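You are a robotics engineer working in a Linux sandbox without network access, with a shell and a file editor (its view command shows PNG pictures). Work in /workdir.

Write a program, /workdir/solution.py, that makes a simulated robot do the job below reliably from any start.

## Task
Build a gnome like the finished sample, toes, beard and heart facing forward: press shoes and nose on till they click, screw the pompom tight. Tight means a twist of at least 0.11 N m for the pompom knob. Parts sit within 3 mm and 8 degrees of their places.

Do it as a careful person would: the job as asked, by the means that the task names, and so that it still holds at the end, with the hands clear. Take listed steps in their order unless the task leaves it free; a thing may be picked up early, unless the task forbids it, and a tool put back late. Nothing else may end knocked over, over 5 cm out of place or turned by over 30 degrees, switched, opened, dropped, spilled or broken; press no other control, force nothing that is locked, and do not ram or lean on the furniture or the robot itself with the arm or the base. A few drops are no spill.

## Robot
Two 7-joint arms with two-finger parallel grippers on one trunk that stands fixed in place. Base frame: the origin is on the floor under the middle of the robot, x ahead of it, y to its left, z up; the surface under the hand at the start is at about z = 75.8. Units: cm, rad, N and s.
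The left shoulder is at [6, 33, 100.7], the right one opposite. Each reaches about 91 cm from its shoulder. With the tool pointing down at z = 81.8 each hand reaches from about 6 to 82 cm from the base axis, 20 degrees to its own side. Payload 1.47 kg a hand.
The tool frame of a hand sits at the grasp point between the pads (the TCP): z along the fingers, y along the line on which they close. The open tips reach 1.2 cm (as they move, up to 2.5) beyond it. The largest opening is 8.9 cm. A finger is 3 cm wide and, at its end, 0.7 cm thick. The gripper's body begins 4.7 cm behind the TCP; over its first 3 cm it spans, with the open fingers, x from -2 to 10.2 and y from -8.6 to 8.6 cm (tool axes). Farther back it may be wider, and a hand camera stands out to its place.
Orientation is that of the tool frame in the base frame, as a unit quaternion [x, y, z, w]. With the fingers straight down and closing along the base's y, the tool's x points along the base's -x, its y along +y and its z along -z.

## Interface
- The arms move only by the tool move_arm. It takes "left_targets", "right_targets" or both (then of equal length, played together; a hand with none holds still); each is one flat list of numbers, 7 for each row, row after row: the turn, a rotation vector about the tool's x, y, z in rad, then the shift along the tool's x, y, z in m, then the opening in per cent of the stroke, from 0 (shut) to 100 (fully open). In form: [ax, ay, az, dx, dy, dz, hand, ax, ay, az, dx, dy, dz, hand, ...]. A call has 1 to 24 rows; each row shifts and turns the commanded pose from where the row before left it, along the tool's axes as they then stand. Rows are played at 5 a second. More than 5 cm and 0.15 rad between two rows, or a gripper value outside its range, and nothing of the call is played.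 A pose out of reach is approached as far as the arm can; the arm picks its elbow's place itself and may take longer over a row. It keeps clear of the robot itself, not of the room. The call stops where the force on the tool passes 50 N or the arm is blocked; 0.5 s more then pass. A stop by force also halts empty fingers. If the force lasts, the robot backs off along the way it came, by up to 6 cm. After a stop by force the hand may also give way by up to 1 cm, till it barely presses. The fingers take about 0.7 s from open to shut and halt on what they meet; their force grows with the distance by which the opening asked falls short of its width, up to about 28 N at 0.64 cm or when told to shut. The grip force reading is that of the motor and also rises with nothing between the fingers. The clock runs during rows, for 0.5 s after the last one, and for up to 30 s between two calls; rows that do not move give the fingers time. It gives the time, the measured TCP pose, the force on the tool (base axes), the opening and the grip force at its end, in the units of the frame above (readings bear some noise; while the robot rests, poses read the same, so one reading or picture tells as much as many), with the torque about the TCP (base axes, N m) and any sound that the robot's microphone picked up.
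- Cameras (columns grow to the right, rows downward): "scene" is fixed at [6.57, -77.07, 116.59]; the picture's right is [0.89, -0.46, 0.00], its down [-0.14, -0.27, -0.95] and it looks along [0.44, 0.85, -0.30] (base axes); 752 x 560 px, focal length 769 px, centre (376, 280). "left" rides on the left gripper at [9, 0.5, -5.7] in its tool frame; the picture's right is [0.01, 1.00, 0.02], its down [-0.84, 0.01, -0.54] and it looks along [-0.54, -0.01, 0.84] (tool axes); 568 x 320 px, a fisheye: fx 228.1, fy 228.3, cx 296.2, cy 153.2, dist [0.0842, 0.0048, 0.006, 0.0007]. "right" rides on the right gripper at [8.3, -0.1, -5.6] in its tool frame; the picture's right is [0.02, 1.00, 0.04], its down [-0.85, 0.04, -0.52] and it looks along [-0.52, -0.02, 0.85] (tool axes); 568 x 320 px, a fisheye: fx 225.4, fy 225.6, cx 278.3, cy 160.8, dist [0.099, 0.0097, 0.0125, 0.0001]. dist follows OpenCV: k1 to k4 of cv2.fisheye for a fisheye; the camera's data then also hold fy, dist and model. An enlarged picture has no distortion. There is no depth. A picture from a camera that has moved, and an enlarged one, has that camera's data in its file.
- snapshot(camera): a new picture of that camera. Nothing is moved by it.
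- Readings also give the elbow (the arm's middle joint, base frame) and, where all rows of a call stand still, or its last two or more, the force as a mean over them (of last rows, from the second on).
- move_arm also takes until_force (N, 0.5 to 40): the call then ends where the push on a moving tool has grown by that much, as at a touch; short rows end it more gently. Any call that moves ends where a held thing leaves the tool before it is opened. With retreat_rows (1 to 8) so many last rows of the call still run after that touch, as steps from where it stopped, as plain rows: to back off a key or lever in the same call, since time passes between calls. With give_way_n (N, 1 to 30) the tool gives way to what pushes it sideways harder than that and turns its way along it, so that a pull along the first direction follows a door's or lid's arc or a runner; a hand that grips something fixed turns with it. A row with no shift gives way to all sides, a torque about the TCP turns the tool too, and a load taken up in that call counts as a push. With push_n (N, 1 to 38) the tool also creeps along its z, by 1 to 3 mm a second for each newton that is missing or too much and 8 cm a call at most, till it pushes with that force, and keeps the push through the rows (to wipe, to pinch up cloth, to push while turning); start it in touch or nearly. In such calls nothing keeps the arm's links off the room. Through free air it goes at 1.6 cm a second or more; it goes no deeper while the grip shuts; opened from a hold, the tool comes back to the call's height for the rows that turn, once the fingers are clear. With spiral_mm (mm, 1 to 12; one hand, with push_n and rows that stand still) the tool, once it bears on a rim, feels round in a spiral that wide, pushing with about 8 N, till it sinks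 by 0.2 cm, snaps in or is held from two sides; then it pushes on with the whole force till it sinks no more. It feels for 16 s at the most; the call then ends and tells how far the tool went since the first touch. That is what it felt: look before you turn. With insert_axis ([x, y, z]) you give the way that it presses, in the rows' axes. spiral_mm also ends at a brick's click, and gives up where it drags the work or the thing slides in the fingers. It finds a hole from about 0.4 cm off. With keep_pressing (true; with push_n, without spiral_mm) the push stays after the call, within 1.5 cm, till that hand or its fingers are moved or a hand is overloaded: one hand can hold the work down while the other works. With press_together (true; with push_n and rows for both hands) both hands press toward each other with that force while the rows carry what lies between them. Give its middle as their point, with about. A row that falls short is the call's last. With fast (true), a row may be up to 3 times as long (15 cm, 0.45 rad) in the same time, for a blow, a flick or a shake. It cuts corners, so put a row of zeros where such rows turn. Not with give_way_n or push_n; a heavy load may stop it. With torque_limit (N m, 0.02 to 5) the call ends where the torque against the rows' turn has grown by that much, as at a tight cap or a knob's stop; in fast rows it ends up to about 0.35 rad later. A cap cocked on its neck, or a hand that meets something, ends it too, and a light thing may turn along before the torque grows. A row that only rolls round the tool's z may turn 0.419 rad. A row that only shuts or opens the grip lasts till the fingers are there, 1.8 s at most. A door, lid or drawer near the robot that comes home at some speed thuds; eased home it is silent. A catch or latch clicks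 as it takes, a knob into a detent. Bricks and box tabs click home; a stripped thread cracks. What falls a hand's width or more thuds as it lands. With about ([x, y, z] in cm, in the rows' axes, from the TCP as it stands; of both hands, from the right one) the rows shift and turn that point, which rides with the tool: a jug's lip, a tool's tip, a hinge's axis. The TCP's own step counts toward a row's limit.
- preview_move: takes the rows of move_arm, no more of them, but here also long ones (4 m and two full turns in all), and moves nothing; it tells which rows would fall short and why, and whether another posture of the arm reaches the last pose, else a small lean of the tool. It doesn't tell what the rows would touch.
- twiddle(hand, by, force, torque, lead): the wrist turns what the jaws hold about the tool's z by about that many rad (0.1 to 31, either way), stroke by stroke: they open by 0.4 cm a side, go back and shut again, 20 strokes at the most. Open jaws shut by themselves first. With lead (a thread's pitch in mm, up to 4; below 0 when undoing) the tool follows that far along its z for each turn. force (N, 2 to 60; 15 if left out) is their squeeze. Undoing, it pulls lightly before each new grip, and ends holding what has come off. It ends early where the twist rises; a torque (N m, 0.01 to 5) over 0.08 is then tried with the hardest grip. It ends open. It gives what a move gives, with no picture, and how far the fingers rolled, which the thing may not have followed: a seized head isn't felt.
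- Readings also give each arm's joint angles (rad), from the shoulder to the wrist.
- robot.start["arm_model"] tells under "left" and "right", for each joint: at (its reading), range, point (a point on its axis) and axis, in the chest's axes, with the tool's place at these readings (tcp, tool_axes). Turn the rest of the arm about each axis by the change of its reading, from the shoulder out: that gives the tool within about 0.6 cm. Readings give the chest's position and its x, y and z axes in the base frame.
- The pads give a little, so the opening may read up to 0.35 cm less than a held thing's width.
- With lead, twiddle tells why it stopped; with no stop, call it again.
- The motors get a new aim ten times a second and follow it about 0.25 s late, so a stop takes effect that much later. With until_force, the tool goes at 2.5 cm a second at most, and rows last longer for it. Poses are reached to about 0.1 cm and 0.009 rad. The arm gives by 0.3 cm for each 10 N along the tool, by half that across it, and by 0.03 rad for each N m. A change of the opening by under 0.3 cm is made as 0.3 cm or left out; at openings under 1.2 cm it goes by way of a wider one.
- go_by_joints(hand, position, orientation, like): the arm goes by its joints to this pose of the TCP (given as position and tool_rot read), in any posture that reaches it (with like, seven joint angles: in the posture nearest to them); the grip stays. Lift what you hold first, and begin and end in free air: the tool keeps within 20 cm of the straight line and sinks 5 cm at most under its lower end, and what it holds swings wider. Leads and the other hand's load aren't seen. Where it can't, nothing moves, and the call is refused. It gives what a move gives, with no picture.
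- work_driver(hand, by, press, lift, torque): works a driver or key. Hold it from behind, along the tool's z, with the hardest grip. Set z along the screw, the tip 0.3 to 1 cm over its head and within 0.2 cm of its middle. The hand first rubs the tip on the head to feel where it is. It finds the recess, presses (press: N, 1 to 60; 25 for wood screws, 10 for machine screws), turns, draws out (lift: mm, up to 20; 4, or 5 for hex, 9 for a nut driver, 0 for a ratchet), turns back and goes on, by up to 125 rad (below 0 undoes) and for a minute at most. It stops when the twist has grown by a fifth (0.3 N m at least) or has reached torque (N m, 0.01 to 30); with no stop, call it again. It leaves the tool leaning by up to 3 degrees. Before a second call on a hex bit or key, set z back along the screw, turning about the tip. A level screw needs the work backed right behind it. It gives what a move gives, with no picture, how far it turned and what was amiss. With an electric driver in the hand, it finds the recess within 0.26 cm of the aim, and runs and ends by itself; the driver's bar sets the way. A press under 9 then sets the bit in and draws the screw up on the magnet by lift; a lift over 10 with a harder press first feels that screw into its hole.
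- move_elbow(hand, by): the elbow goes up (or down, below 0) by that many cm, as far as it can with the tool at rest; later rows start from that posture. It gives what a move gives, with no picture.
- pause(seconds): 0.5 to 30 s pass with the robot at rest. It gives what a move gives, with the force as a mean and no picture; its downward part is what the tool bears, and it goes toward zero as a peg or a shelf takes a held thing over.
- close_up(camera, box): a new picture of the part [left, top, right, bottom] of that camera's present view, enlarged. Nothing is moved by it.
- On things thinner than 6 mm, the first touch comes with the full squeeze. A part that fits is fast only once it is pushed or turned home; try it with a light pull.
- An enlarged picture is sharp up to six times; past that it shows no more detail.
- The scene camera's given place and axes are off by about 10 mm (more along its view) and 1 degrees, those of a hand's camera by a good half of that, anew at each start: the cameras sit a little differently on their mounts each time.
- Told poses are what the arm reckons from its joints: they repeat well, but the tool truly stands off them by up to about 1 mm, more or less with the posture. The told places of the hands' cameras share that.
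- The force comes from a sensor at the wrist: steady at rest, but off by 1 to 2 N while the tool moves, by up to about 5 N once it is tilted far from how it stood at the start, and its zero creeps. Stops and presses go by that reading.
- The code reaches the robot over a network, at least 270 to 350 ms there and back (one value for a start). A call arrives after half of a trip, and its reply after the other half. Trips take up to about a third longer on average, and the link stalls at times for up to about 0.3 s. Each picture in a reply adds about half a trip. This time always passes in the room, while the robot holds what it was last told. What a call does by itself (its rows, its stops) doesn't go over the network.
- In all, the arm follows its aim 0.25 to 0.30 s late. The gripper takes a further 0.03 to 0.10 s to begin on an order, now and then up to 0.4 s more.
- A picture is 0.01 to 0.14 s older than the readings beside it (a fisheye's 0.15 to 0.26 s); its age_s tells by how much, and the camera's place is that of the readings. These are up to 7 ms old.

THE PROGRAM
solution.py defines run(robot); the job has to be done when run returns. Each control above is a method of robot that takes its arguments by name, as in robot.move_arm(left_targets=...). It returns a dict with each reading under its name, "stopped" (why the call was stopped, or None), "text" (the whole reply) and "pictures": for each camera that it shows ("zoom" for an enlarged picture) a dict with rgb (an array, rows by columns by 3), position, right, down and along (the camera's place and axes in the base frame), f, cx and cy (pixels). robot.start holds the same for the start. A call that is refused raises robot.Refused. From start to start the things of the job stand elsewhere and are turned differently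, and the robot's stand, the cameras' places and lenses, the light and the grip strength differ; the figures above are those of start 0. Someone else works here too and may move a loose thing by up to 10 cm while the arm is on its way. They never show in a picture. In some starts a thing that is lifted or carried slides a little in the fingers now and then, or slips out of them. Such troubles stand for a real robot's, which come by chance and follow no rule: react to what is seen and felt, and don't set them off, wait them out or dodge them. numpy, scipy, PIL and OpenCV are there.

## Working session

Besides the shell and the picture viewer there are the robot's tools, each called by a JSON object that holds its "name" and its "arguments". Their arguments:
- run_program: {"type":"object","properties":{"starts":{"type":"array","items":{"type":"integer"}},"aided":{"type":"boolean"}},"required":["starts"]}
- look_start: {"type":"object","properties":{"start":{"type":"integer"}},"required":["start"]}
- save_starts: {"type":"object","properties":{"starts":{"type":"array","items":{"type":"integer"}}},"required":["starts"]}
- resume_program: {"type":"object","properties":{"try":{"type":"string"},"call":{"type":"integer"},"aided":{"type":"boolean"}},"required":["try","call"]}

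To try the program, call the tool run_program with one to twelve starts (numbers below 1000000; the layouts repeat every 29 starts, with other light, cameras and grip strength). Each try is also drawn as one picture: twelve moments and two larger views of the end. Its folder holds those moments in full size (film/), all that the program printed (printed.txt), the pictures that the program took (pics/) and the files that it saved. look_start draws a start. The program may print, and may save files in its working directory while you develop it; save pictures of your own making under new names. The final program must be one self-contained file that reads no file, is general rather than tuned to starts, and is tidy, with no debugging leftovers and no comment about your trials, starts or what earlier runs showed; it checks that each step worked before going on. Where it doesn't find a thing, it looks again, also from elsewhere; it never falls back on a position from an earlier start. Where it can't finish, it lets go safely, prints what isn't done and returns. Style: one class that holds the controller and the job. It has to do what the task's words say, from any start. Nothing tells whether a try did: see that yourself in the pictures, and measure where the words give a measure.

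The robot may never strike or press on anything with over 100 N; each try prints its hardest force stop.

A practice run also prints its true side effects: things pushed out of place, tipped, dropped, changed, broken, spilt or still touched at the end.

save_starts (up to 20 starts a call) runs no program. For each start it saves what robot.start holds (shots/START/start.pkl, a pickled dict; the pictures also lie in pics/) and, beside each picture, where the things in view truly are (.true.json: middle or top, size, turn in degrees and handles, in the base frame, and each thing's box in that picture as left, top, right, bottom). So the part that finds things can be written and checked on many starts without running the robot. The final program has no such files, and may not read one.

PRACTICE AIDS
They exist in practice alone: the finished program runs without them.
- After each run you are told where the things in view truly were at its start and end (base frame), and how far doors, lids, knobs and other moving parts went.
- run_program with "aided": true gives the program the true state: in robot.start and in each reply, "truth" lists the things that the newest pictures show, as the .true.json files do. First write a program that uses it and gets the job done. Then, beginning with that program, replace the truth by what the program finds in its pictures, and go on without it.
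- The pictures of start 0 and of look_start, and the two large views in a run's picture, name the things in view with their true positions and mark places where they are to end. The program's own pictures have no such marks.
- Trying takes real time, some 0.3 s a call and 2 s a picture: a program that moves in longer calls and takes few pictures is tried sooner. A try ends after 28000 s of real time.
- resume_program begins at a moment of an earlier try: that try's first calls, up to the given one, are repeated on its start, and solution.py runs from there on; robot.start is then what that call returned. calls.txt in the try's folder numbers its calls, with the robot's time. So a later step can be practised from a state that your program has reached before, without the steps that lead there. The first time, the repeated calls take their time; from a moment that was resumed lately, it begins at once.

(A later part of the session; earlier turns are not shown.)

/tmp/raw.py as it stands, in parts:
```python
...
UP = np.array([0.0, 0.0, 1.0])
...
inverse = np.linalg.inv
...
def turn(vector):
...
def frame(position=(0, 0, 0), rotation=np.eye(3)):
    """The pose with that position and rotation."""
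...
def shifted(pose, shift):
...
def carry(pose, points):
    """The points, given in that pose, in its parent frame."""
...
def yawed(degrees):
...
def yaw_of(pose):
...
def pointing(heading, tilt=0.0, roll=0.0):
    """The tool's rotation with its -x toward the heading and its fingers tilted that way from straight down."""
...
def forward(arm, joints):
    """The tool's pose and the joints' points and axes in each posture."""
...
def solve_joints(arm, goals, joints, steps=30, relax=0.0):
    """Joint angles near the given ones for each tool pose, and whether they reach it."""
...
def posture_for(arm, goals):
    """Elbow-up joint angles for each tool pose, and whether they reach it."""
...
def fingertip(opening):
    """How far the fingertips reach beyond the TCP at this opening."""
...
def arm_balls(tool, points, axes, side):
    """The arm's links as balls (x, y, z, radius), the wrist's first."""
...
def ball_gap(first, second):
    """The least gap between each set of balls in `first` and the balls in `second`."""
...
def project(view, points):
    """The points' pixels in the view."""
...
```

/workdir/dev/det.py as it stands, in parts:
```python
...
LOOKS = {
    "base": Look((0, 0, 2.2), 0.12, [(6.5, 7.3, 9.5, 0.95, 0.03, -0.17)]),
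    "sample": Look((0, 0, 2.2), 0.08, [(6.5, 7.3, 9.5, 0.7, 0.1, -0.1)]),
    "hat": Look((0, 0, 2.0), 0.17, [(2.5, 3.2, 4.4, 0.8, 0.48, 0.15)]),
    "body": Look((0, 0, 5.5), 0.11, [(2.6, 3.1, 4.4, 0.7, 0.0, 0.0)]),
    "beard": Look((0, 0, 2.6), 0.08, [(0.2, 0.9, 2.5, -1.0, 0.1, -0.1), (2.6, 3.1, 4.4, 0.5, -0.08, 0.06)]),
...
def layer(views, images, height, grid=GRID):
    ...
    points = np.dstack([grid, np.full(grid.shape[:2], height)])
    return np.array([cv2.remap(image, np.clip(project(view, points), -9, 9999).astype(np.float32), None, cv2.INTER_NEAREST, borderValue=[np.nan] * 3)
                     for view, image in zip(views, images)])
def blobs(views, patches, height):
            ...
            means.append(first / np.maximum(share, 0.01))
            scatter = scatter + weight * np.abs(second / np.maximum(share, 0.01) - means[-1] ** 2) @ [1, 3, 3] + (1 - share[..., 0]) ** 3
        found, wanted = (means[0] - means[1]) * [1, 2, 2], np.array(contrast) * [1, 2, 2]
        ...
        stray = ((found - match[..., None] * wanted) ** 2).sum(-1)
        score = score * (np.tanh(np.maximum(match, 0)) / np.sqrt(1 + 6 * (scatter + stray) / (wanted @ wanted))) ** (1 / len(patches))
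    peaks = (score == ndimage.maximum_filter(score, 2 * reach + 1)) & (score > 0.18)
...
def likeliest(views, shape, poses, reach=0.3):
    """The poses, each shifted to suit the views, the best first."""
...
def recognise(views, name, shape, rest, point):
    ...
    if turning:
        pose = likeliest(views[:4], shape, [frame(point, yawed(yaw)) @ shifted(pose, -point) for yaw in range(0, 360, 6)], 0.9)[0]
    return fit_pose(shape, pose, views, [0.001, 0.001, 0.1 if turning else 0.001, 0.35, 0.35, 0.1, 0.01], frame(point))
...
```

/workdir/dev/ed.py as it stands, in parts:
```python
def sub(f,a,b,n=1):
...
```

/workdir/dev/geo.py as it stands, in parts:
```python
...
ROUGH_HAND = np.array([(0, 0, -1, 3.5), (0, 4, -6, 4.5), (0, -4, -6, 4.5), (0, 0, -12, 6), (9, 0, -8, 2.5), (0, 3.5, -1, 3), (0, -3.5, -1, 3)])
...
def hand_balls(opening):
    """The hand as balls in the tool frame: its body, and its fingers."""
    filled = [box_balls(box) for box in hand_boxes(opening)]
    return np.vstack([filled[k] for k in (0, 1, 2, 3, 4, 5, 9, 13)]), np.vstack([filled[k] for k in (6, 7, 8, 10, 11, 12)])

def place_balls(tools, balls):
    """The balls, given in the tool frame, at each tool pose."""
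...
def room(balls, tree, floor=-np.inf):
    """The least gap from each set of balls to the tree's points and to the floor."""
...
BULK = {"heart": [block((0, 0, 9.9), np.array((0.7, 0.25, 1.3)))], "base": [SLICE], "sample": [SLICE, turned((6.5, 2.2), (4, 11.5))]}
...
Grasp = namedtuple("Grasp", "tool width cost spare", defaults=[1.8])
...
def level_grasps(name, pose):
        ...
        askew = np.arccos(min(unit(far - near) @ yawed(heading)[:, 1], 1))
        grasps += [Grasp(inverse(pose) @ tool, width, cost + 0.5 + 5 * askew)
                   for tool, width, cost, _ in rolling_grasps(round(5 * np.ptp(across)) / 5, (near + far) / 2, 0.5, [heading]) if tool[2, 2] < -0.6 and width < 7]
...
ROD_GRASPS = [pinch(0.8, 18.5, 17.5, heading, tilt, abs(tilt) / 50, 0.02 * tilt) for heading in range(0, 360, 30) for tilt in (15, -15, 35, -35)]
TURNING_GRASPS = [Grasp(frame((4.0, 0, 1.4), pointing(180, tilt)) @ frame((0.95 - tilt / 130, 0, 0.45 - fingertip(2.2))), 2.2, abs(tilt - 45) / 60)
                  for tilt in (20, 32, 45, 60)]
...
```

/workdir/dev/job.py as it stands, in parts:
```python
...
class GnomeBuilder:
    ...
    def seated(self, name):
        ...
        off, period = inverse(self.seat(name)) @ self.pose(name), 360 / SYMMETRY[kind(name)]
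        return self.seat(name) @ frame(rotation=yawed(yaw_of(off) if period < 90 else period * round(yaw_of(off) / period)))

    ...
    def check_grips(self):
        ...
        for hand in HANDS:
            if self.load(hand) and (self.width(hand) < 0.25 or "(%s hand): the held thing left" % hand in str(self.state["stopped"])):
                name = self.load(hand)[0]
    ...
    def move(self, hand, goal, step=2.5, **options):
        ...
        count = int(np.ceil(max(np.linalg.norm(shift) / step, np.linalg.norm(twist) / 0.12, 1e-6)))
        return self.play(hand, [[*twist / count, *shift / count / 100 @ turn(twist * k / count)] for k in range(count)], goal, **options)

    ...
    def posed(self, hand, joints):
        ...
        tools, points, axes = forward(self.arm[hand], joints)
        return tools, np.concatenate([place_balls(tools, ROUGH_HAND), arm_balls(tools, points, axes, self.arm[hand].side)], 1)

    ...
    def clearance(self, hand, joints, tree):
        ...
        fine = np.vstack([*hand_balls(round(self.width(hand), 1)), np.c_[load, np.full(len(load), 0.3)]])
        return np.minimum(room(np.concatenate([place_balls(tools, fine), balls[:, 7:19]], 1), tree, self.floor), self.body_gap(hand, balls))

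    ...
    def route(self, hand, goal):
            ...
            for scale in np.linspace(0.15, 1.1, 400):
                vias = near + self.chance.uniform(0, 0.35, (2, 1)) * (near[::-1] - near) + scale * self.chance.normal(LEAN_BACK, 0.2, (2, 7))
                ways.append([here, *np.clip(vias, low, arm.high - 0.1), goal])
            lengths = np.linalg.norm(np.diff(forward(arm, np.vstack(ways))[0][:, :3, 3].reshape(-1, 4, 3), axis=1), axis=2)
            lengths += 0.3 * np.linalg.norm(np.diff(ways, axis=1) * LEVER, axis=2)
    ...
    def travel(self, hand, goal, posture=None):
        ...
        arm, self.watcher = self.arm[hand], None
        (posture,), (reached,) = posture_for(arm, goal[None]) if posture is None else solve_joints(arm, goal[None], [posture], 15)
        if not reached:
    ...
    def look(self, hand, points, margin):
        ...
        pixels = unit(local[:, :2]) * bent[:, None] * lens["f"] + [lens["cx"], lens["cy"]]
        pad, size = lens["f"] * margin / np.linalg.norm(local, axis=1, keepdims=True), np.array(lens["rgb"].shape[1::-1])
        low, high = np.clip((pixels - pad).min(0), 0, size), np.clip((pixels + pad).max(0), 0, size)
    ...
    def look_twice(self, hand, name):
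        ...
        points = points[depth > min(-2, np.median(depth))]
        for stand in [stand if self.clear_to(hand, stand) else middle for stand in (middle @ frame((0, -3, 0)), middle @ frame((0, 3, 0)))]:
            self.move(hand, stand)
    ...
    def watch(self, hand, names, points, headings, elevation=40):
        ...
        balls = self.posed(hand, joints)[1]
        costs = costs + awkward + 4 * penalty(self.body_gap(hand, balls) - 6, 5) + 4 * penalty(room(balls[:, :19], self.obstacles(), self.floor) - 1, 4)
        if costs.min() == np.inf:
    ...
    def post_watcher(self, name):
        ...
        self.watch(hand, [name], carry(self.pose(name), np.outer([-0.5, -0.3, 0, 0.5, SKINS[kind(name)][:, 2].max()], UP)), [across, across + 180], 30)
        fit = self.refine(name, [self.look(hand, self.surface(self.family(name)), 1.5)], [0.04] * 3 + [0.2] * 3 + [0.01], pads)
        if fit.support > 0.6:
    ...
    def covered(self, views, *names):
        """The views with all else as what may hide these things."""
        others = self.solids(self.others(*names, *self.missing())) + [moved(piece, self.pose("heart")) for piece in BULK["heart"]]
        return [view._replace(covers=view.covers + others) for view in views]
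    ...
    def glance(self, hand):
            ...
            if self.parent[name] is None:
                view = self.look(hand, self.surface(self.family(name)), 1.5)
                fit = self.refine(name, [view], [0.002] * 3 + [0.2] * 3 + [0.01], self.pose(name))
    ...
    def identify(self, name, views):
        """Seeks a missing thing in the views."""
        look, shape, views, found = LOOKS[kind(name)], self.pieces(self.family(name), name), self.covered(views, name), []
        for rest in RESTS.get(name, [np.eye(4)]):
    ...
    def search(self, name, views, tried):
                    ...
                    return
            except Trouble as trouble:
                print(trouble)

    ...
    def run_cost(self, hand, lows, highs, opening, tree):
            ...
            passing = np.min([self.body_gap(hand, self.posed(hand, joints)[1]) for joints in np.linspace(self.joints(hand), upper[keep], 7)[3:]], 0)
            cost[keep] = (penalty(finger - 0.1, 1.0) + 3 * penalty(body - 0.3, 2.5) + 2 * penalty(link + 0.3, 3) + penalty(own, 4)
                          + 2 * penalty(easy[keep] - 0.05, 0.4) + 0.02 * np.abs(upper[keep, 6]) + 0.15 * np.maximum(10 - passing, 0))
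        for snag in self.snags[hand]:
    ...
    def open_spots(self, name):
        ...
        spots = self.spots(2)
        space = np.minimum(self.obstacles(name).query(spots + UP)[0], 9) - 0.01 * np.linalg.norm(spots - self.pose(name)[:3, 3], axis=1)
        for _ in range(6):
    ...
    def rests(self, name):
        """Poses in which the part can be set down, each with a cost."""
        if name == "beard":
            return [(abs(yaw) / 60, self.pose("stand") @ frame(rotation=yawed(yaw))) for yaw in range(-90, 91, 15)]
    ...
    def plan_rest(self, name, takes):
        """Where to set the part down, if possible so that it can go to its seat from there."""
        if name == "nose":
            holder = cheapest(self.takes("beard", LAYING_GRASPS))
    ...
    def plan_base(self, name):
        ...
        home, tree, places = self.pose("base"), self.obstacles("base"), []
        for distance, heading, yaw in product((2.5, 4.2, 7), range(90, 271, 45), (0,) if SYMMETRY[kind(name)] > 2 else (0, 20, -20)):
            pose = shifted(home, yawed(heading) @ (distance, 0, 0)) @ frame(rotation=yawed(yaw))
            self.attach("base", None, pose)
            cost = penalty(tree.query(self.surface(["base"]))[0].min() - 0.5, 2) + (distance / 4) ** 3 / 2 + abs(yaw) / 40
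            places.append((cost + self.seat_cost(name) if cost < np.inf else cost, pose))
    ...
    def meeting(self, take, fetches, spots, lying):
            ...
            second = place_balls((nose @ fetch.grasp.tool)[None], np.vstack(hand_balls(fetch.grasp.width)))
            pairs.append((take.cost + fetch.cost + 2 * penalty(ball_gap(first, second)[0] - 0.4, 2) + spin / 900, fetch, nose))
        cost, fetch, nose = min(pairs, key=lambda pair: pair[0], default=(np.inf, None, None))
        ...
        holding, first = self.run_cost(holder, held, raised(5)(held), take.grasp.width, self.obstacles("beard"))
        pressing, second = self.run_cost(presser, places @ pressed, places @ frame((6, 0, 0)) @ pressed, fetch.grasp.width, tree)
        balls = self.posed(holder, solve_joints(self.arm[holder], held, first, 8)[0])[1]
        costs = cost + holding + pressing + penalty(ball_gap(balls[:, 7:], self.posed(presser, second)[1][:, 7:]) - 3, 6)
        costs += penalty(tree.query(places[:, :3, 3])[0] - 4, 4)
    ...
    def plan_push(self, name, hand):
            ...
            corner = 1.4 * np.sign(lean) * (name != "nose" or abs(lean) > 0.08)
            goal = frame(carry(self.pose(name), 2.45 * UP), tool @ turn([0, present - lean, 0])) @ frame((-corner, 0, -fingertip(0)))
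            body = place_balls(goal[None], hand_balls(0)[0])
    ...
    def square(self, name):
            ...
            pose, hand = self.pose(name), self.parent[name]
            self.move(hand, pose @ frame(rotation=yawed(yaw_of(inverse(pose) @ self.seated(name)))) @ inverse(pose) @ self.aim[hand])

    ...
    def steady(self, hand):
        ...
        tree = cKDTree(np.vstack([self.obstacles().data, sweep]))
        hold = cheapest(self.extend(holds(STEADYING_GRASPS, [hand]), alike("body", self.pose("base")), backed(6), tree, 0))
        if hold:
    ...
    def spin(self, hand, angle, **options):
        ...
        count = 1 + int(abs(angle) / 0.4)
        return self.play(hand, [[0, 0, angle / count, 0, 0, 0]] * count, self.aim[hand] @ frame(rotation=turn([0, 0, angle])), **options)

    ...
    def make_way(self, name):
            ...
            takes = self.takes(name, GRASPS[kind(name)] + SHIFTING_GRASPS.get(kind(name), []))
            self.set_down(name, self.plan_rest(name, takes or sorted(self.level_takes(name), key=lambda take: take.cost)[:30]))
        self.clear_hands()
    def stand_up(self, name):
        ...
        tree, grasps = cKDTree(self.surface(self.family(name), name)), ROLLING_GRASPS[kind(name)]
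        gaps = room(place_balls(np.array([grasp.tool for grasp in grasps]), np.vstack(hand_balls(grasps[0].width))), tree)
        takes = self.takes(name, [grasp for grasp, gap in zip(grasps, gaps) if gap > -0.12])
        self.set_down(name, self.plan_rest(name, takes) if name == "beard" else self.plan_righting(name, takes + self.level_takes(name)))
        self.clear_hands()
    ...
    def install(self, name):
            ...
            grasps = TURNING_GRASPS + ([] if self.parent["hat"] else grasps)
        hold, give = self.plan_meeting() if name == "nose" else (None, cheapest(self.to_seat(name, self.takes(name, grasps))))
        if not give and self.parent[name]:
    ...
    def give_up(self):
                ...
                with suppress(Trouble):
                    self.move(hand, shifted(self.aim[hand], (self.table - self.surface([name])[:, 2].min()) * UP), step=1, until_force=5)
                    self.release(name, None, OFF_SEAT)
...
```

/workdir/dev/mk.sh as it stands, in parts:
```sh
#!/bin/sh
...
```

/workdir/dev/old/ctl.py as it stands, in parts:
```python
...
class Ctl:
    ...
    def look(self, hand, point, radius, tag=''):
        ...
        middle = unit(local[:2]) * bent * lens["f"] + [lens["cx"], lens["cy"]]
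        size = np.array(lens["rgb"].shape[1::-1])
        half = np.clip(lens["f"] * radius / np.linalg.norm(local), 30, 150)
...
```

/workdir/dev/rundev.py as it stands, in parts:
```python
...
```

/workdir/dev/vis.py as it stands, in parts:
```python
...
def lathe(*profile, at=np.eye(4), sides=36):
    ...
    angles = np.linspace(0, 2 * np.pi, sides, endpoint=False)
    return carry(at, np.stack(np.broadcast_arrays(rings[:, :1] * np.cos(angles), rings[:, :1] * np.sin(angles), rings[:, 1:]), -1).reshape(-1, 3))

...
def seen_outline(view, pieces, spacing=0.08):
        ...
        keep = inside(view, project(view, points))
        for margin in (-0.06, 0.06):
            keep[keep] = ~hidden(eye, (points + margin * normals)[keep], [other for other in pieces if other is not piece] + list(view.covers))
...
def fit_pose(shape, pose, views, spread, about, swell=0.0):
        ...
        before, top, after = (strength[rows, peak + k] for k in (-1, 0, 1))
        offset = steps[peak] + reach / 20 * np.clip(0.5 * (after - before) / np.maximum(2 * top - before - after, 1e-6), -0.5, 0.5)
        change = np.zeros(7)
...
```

```bash
cd /workdir/dev && cat > e17.py <<'EOF'
from ed import *
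def line(f,start,*new,n=1):
    """replaces n lines from the one that begins so"""
    L=open(f).read().split('\n'); k=[i for i,l in enumerate(L) if l.strip().startswith(start)]; assert len(k)==1,(start,k)
    ind=L[k[0]][:len(L[k[0]])-len(L[k[0]].lstrip())]; L[k[0]:k[0]+n]=[ind+x for x in new]; open(f,'w').write('\n'.join(L))
f='vis.py'
line(f,'return carry(at, np.stack(np.broadcast','x, y, z = np.broadcast_arrays(rings[:, :1] * np.cos(angles), rings[:, :1] * np.sin(angles), rings[:, 1:])','return carry(at, np.stack([x, y, z], -1).reshape(-1, 3))')
line(f,'for margin in (-0.06, 0.06):','covers = [other for other in pieces if other is not piece] + list(view.covers)','for margin in (-0.06, 0.06):','    keep[keep] = ~hidden(eye, (points + margin * normals)[keep], covers)',n=2)
line(f,'offset = steps[peak]','summit = 0.5 * (after - before) / np.maximum(2 * top - before - after, 1e-6)','offset = steps[peak] + reach / 20 * np.clip(summit, -0.5, 0.5)')
f='geo.py'
line(f,'return np.vstack([filled[k]','return [np.vstack([filled[k] for k in boxes]) for boxes in ((0, 1, 2, 3, 4, 5, 9, 13), (6, 7, 8, 10, 11, 12))]')
line(f,'grasps += [Grasp(inverse(pose) @ tool','width = round(5 * np.ptp(across)) / 5','grasps += [Grasp(inverse(pose) @ grasp.tool, width, grasp.cost + 0.5 + 5 * askew)','           for grasp in rolling_grasps(width, (near + far) / 2, 0.5, [heading])','           if grasp.tool[2, 2] < -0.6 and width < 7]',n=2)
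line(f,'TURNING_GRASPS =','TURNING_GRASPS = [Grasp(frame((4.0, 0, 1.4), pointing(180, tilt)) @ frame((0.95 - tilt / 130, 0, 0.45 - fingertip(2.2))),','                        2.2, abs(tilt - 45) / 60) for tilt in (20, 32, 45, 60)]',n=2)
sub(f,'frame((4.0, 0, 1.4), pointing(180','frame((4, 0, 1.4), pointing(180')
f='det.py'
line(f,'return np.array([cv2.remap(image, np.clip','maps = (np.clip(project(view, points), -9, 9999).astype(np.float32) for view in views)','return np.array([cv2.remap(image, pixels, None, cv2.INTER_NEAREST, borderValue=[np.nan] * 3)','                 for image, pixels in zip(images, maps)])',n=2)
line(f,'scatter = scatter + weight','variance = np.abs(second / np.maximum(share, 0.01) - means[-1] ** 2)','scatter = scatter + weight * variance @ [1, 3, 3] + (1 - share[..., 0]) ** 3')
line(f,'score = score * (np.tanh','noise = np.sqrt(1 + 6 * (scatter + stray) / (wanted @ wanted))','score = score * (np.tanh(np.maximum(match, 0)) / noise) ** (1 / len(patches))')
line(f,'pose = likeliest(views[:4]','poses = [frame(point, yawed(yaw)) @ shifted(pose, -point) for yaw in range(0, 360, 6)]','pose = likeliest(views[:4], shape, poses, 0.9)[0]')
f='job.py'
line(f,'return self.seat(name) @ frame(rotation=yawed(yaw_of(off) if','yaw = yaw_of(off) if period < 90 else period * round(yaw_of(off) / period)','return self.seat(name) @ frame(rotation=yawed(yaw))')
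line(f,'if self.load(hand) and (self.width(hand) < 0.25','told = "(%s hand): the held thing left" % hand in str(self.state["stopped"])','if self.load(hand) and (told or self.width(hand) < 0.25):')
line(f,'return self.play(hand, [[*twist','rows = [[*twist / count, *shift / count / 100 @ turn(twist * k / count)] for k in range(count)]','return self.play(hand, rows, goal, **options)')
line(f,'return tools, np.concatenate([place_balls(tools, ROUGH','links = arm_balls(tools, points, axes, self.arm[hand].side)','return tools, np.concatenate([place_balls(tools, ROUGH_HAND), links], 1)')
line(f,'return np.minimum(room(np.concatenate','outer = np.concatenate([place_balls(tools, fine), balls[:, 7:19]], 1)','return np.minimum(room(outer, tree, self.floor), self.body_gap(hand, balls))')
line(f,'vias = near +','vias = near + self.chance.uniform(0, 0.35, (2, 1)) * (near[::-1] - near)','vias += scale * self.chance.normal(LEAN_BACK, 0.2, (2, 7))')
line(f,'lengths = np.linalg.norm(np.diff(forward','places = forward(arm, np.vstack(ways))[0][:, :3, 3].reshape(-1, 4, 3)','lengths = np.linalg.norm(np.diff(places, axis=1), axis=2)')
line(f,'(posture,), (reached,) = posture_for','solved = posture_for(arm, goal[None]) if posture is None else solve_joints(arm, goal[None], [posture], 15)','(posture,), (reached,) = solved')
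line(f,'pad, size = lens','pad = lens["f"] * margin / np.linalg.norm(local, axis=1, keepdims=True)','size = np.array(lens["rgb"].shape[1::-1])')
line(f,'for stand in [stand if','sides = middle @ frame((0, -3, 0)), middle @ frame((0, 3, 0))','for stand in [side if self.clear_to(hand, side) else middle for side in sides]:')
line(f,'costs = costs + awkward','costs = costs + awkward + 4 * penalty(self.body_gap(hand, balls) - 6, 5)','costs += 4 * penalty(room(balls[:, :19], self.obstacles(), self.floor) - 1, 4)')
line(f,'fit = self.refine(name, [self.look(hand','view = self.look(hand, self.surface(self.family(name)), 1.5)','fit = self.refine(name, [view], [0.04] * 3 + [0.2] * 3 + [0.01], pads)')
line(f,'others = self.solids(self.others(*names, *self.missing()))','others = self.solids(self.others(*names, *self.missing()))','others += [moved(piece, self.pose("heart")) for piece in BULK["heart"]]')
line(f,'look, shape, views, found =','look, shape = LOOKS[kind(name)], self.pieces(self.family(name), name)','views, found = self.covered(views, name), []')
line(f,'cost[keep] = (penalty(finger','cost[keep] = (penalty(finger - 0.1, 1.0) + 3 * penalty(body - 0.3, 2.5) + 2 * penalty(link + 0.3, 3)','              + penalty(own, 4) + 2 * penalty(easy[keep] - 0.05, 0.4)','              + 0.02 * np.abs(upper[keep, 6]) + 0.15 * np.maximum(10 - passing, 0))',n=2)
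line(f,'space = np.minimum(self.obstacles(name)','space = np.minimum(self.obstacles(name).query(spots + UP)[0], 9)','space -= 0.01 * np.linalg.norm(spots - self.pose(name)[:3, 3], axis=1)')
line(f,'for distance, heading, yaw in product((2.5','yaws = (0,) if SYMMETRY[kind(name)] > 2 else (0, 20, -20)','for distance, heading, yaw in product((2.5, 4.2, 7), range(90, 271, 45), yaws):')
line(f,'cost = penalty(tree.query(self.surface(["base"]))','gap = tree.query(self.surface(["base"]))[0].min()','cost = penalty(gap - 0.5, 2) + (distance / 4) ** 3 / 2 + abs(yaw) / 40')
line(f,'pairs.append((take.cost','crowding = 2 * penalty(ball_gap(first, second)[0] - 0.4, 2)','pairs.append((take.cost + fetch.cost + crowding + spin / 900, fetch, nose))')
line(f,'pressing, second = self.run_cost','above = places @ frame((6, 0, 0))','pressing, second = self.run_cost(presser, places @ pressed, above @ pressed, fetch.grasp.width, tree)')
line(f,'costs = cost + holding + pressing','gaps = ball_gap(balls[:, 7:], self.posed(presser, second)[1][:, 7:])','costs = cost + holding + pressing + penalty(gaps - 3, 6)')
line(f,'goal = frame(carry(self.pose(name), 2.45','top = frame(carry(self.pose(name), 2.45 * UP), tool @ turn([0, present - lean, 0]))','goal = top @ frame((-corner, 0, -fingertip(0)))')
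line(f,'self.move(hand, pose @ frame(rotation=yawed(yaw_of(inverse','squared = pose @ frame(rotation=yawed(yaw_of(inverse(pose) @ self.seated(name))))','self.move(hand, squared @ inverse(pose) @ self.aim[hand])')
line(f,'hold = cheapest(self.extend(holds(STEADYING','sides = alike("body", self.pose("base"))','hold = cheapest(self.extend(holds(STEADYING_GRASPS, [hand]), sides, backed(6), tree, 0))')
line(f,'return self.play(hand, [[0, 0, angle','goal = self.aim[hand] @ frame(rotation=turn([0, 0, angle]))','return self.play(hand, [[0, 0, angle / count, 0, 0, 0]] * count, goal, **options)')
line(f,'self.set_down(name, self.plan_rest(name, takes or','takes = takes or sorted(self.level_takes(name), key=lambda take: take.cost)[:30]','self.set_down(name, self.plan_rest(name, takes))')
line(f,'gaps = room(place_balls(np.array([grasp.tool','tools = np.array([grasp.tool for grasp in grasps])','gaps = room(place_balls(tools, np.vstack(hand_balls(grasps[0].width))), tree)')
line(f,'self.set_down(name, self.plan_rest(name, takes) if','if name == "beard":','    self.set_down(name, self.plan_rest(name, takes))','else:','    self.set_down(name, self.plan_righting(name, takes + self.level_takes(name)))')
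line(f,'hold, give = self.plan_meeting() if','if name == "nose":','    hold, give = self.plan_meeting()','else:','    hold, give = None, cheapest(self.to_seat(name, self.takes(name, grasps)))')
line(f,'self.move(hand, shifted(self.aim[hand], (self.table -','height = self.surface([name])[:, 2].min() - self.table','self.move(hand, shifted(self.aim[hand], -height * UP), step=1, until_force=5)')
sub(f,'''            except Trouble as trouble:
                tries[name] += 6''','''            except (Trouble, ValueError, self.robot.Refused) as trouble:
                tries[name] += 6''')
EOF
python e17.py && python final.py && python t_unused.py | grep -v nodoc && (OMP_NUM_THREADS=1 python -u mock.py 2 19 2>&1 | tail -8 | cut -c1-200 & MOVE=1 OMP_NUM_THREADS=1 python -u mock.py 12 25 2>&1 | tail -8 | cut -c1-200; wait)
```

```text
2049 lines
unused ['GnomeBuilder', '__init__', 'build']
undefined set()
2 sho:l2.7'>3.3 t21 P21 [ sho:l1.1>2.7] sho:r0.8>1.4 t21 P21 bod:r0.0>0.2 bea:l0.3>1.3 nos:r0.1>0.0 t-0 P-0 [>-0.1]B bea:l0.0>0.1' hea:r0.3>1.5' hat:r0.5>1.1 pom:r0.0>0.0 steady 488 calls 65s
19 sho:l0.7>2.0 t-7'' P-14 sho:r0.5>1.1 t21 P21 bod:r0.0>0.2 bea:l0.2>1.0 nos:r0.5>0.0 t12 P0 [>0.4]B bea:r0.0>0.1' hea:r1.2>2.0' hat:r0.2>1.1 pom:r0.0>0.0 steady 445 calls 68s
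12 sho:l0.2>1.4 t14 <shoe1: m>' [>0.0]B sho:l0.2>1.4 t14'''' P14 sho:r0.4>1.2 t21 <shoe2: m>' [>0.0]B sho:r0.4>1.2 t21'' P21 bod:r0.0>0.1 <body: m> [>0.0]B bod:r0.0>0.1 bea:r0.3>0.8 nos:l0.0>0.0 t-0 <
25 sho:r0.5>1.0 t21 <shoe1: m> [>0.1]B sho:r0.5>1.0 t21 P21 sho:r0.4>1.0 t21 <shoe2: m> [>0.0]B sho:r0.4>1.0 t21 P21 bod:r0.0>0.1 <body: m> [>0.0]B bod:r0.0>0.1 bea:r0.3>1.2 nos:l0.0>0.0 t-0 <nose: m>
```

```bash
cd /workdir/dev && cp ../solution.py old/final_a.py && ./mk.sh aid.py rundev.py && python -c "import ast;ast.parse(open('../solution.py').read())"
```

```text
(no output)
```

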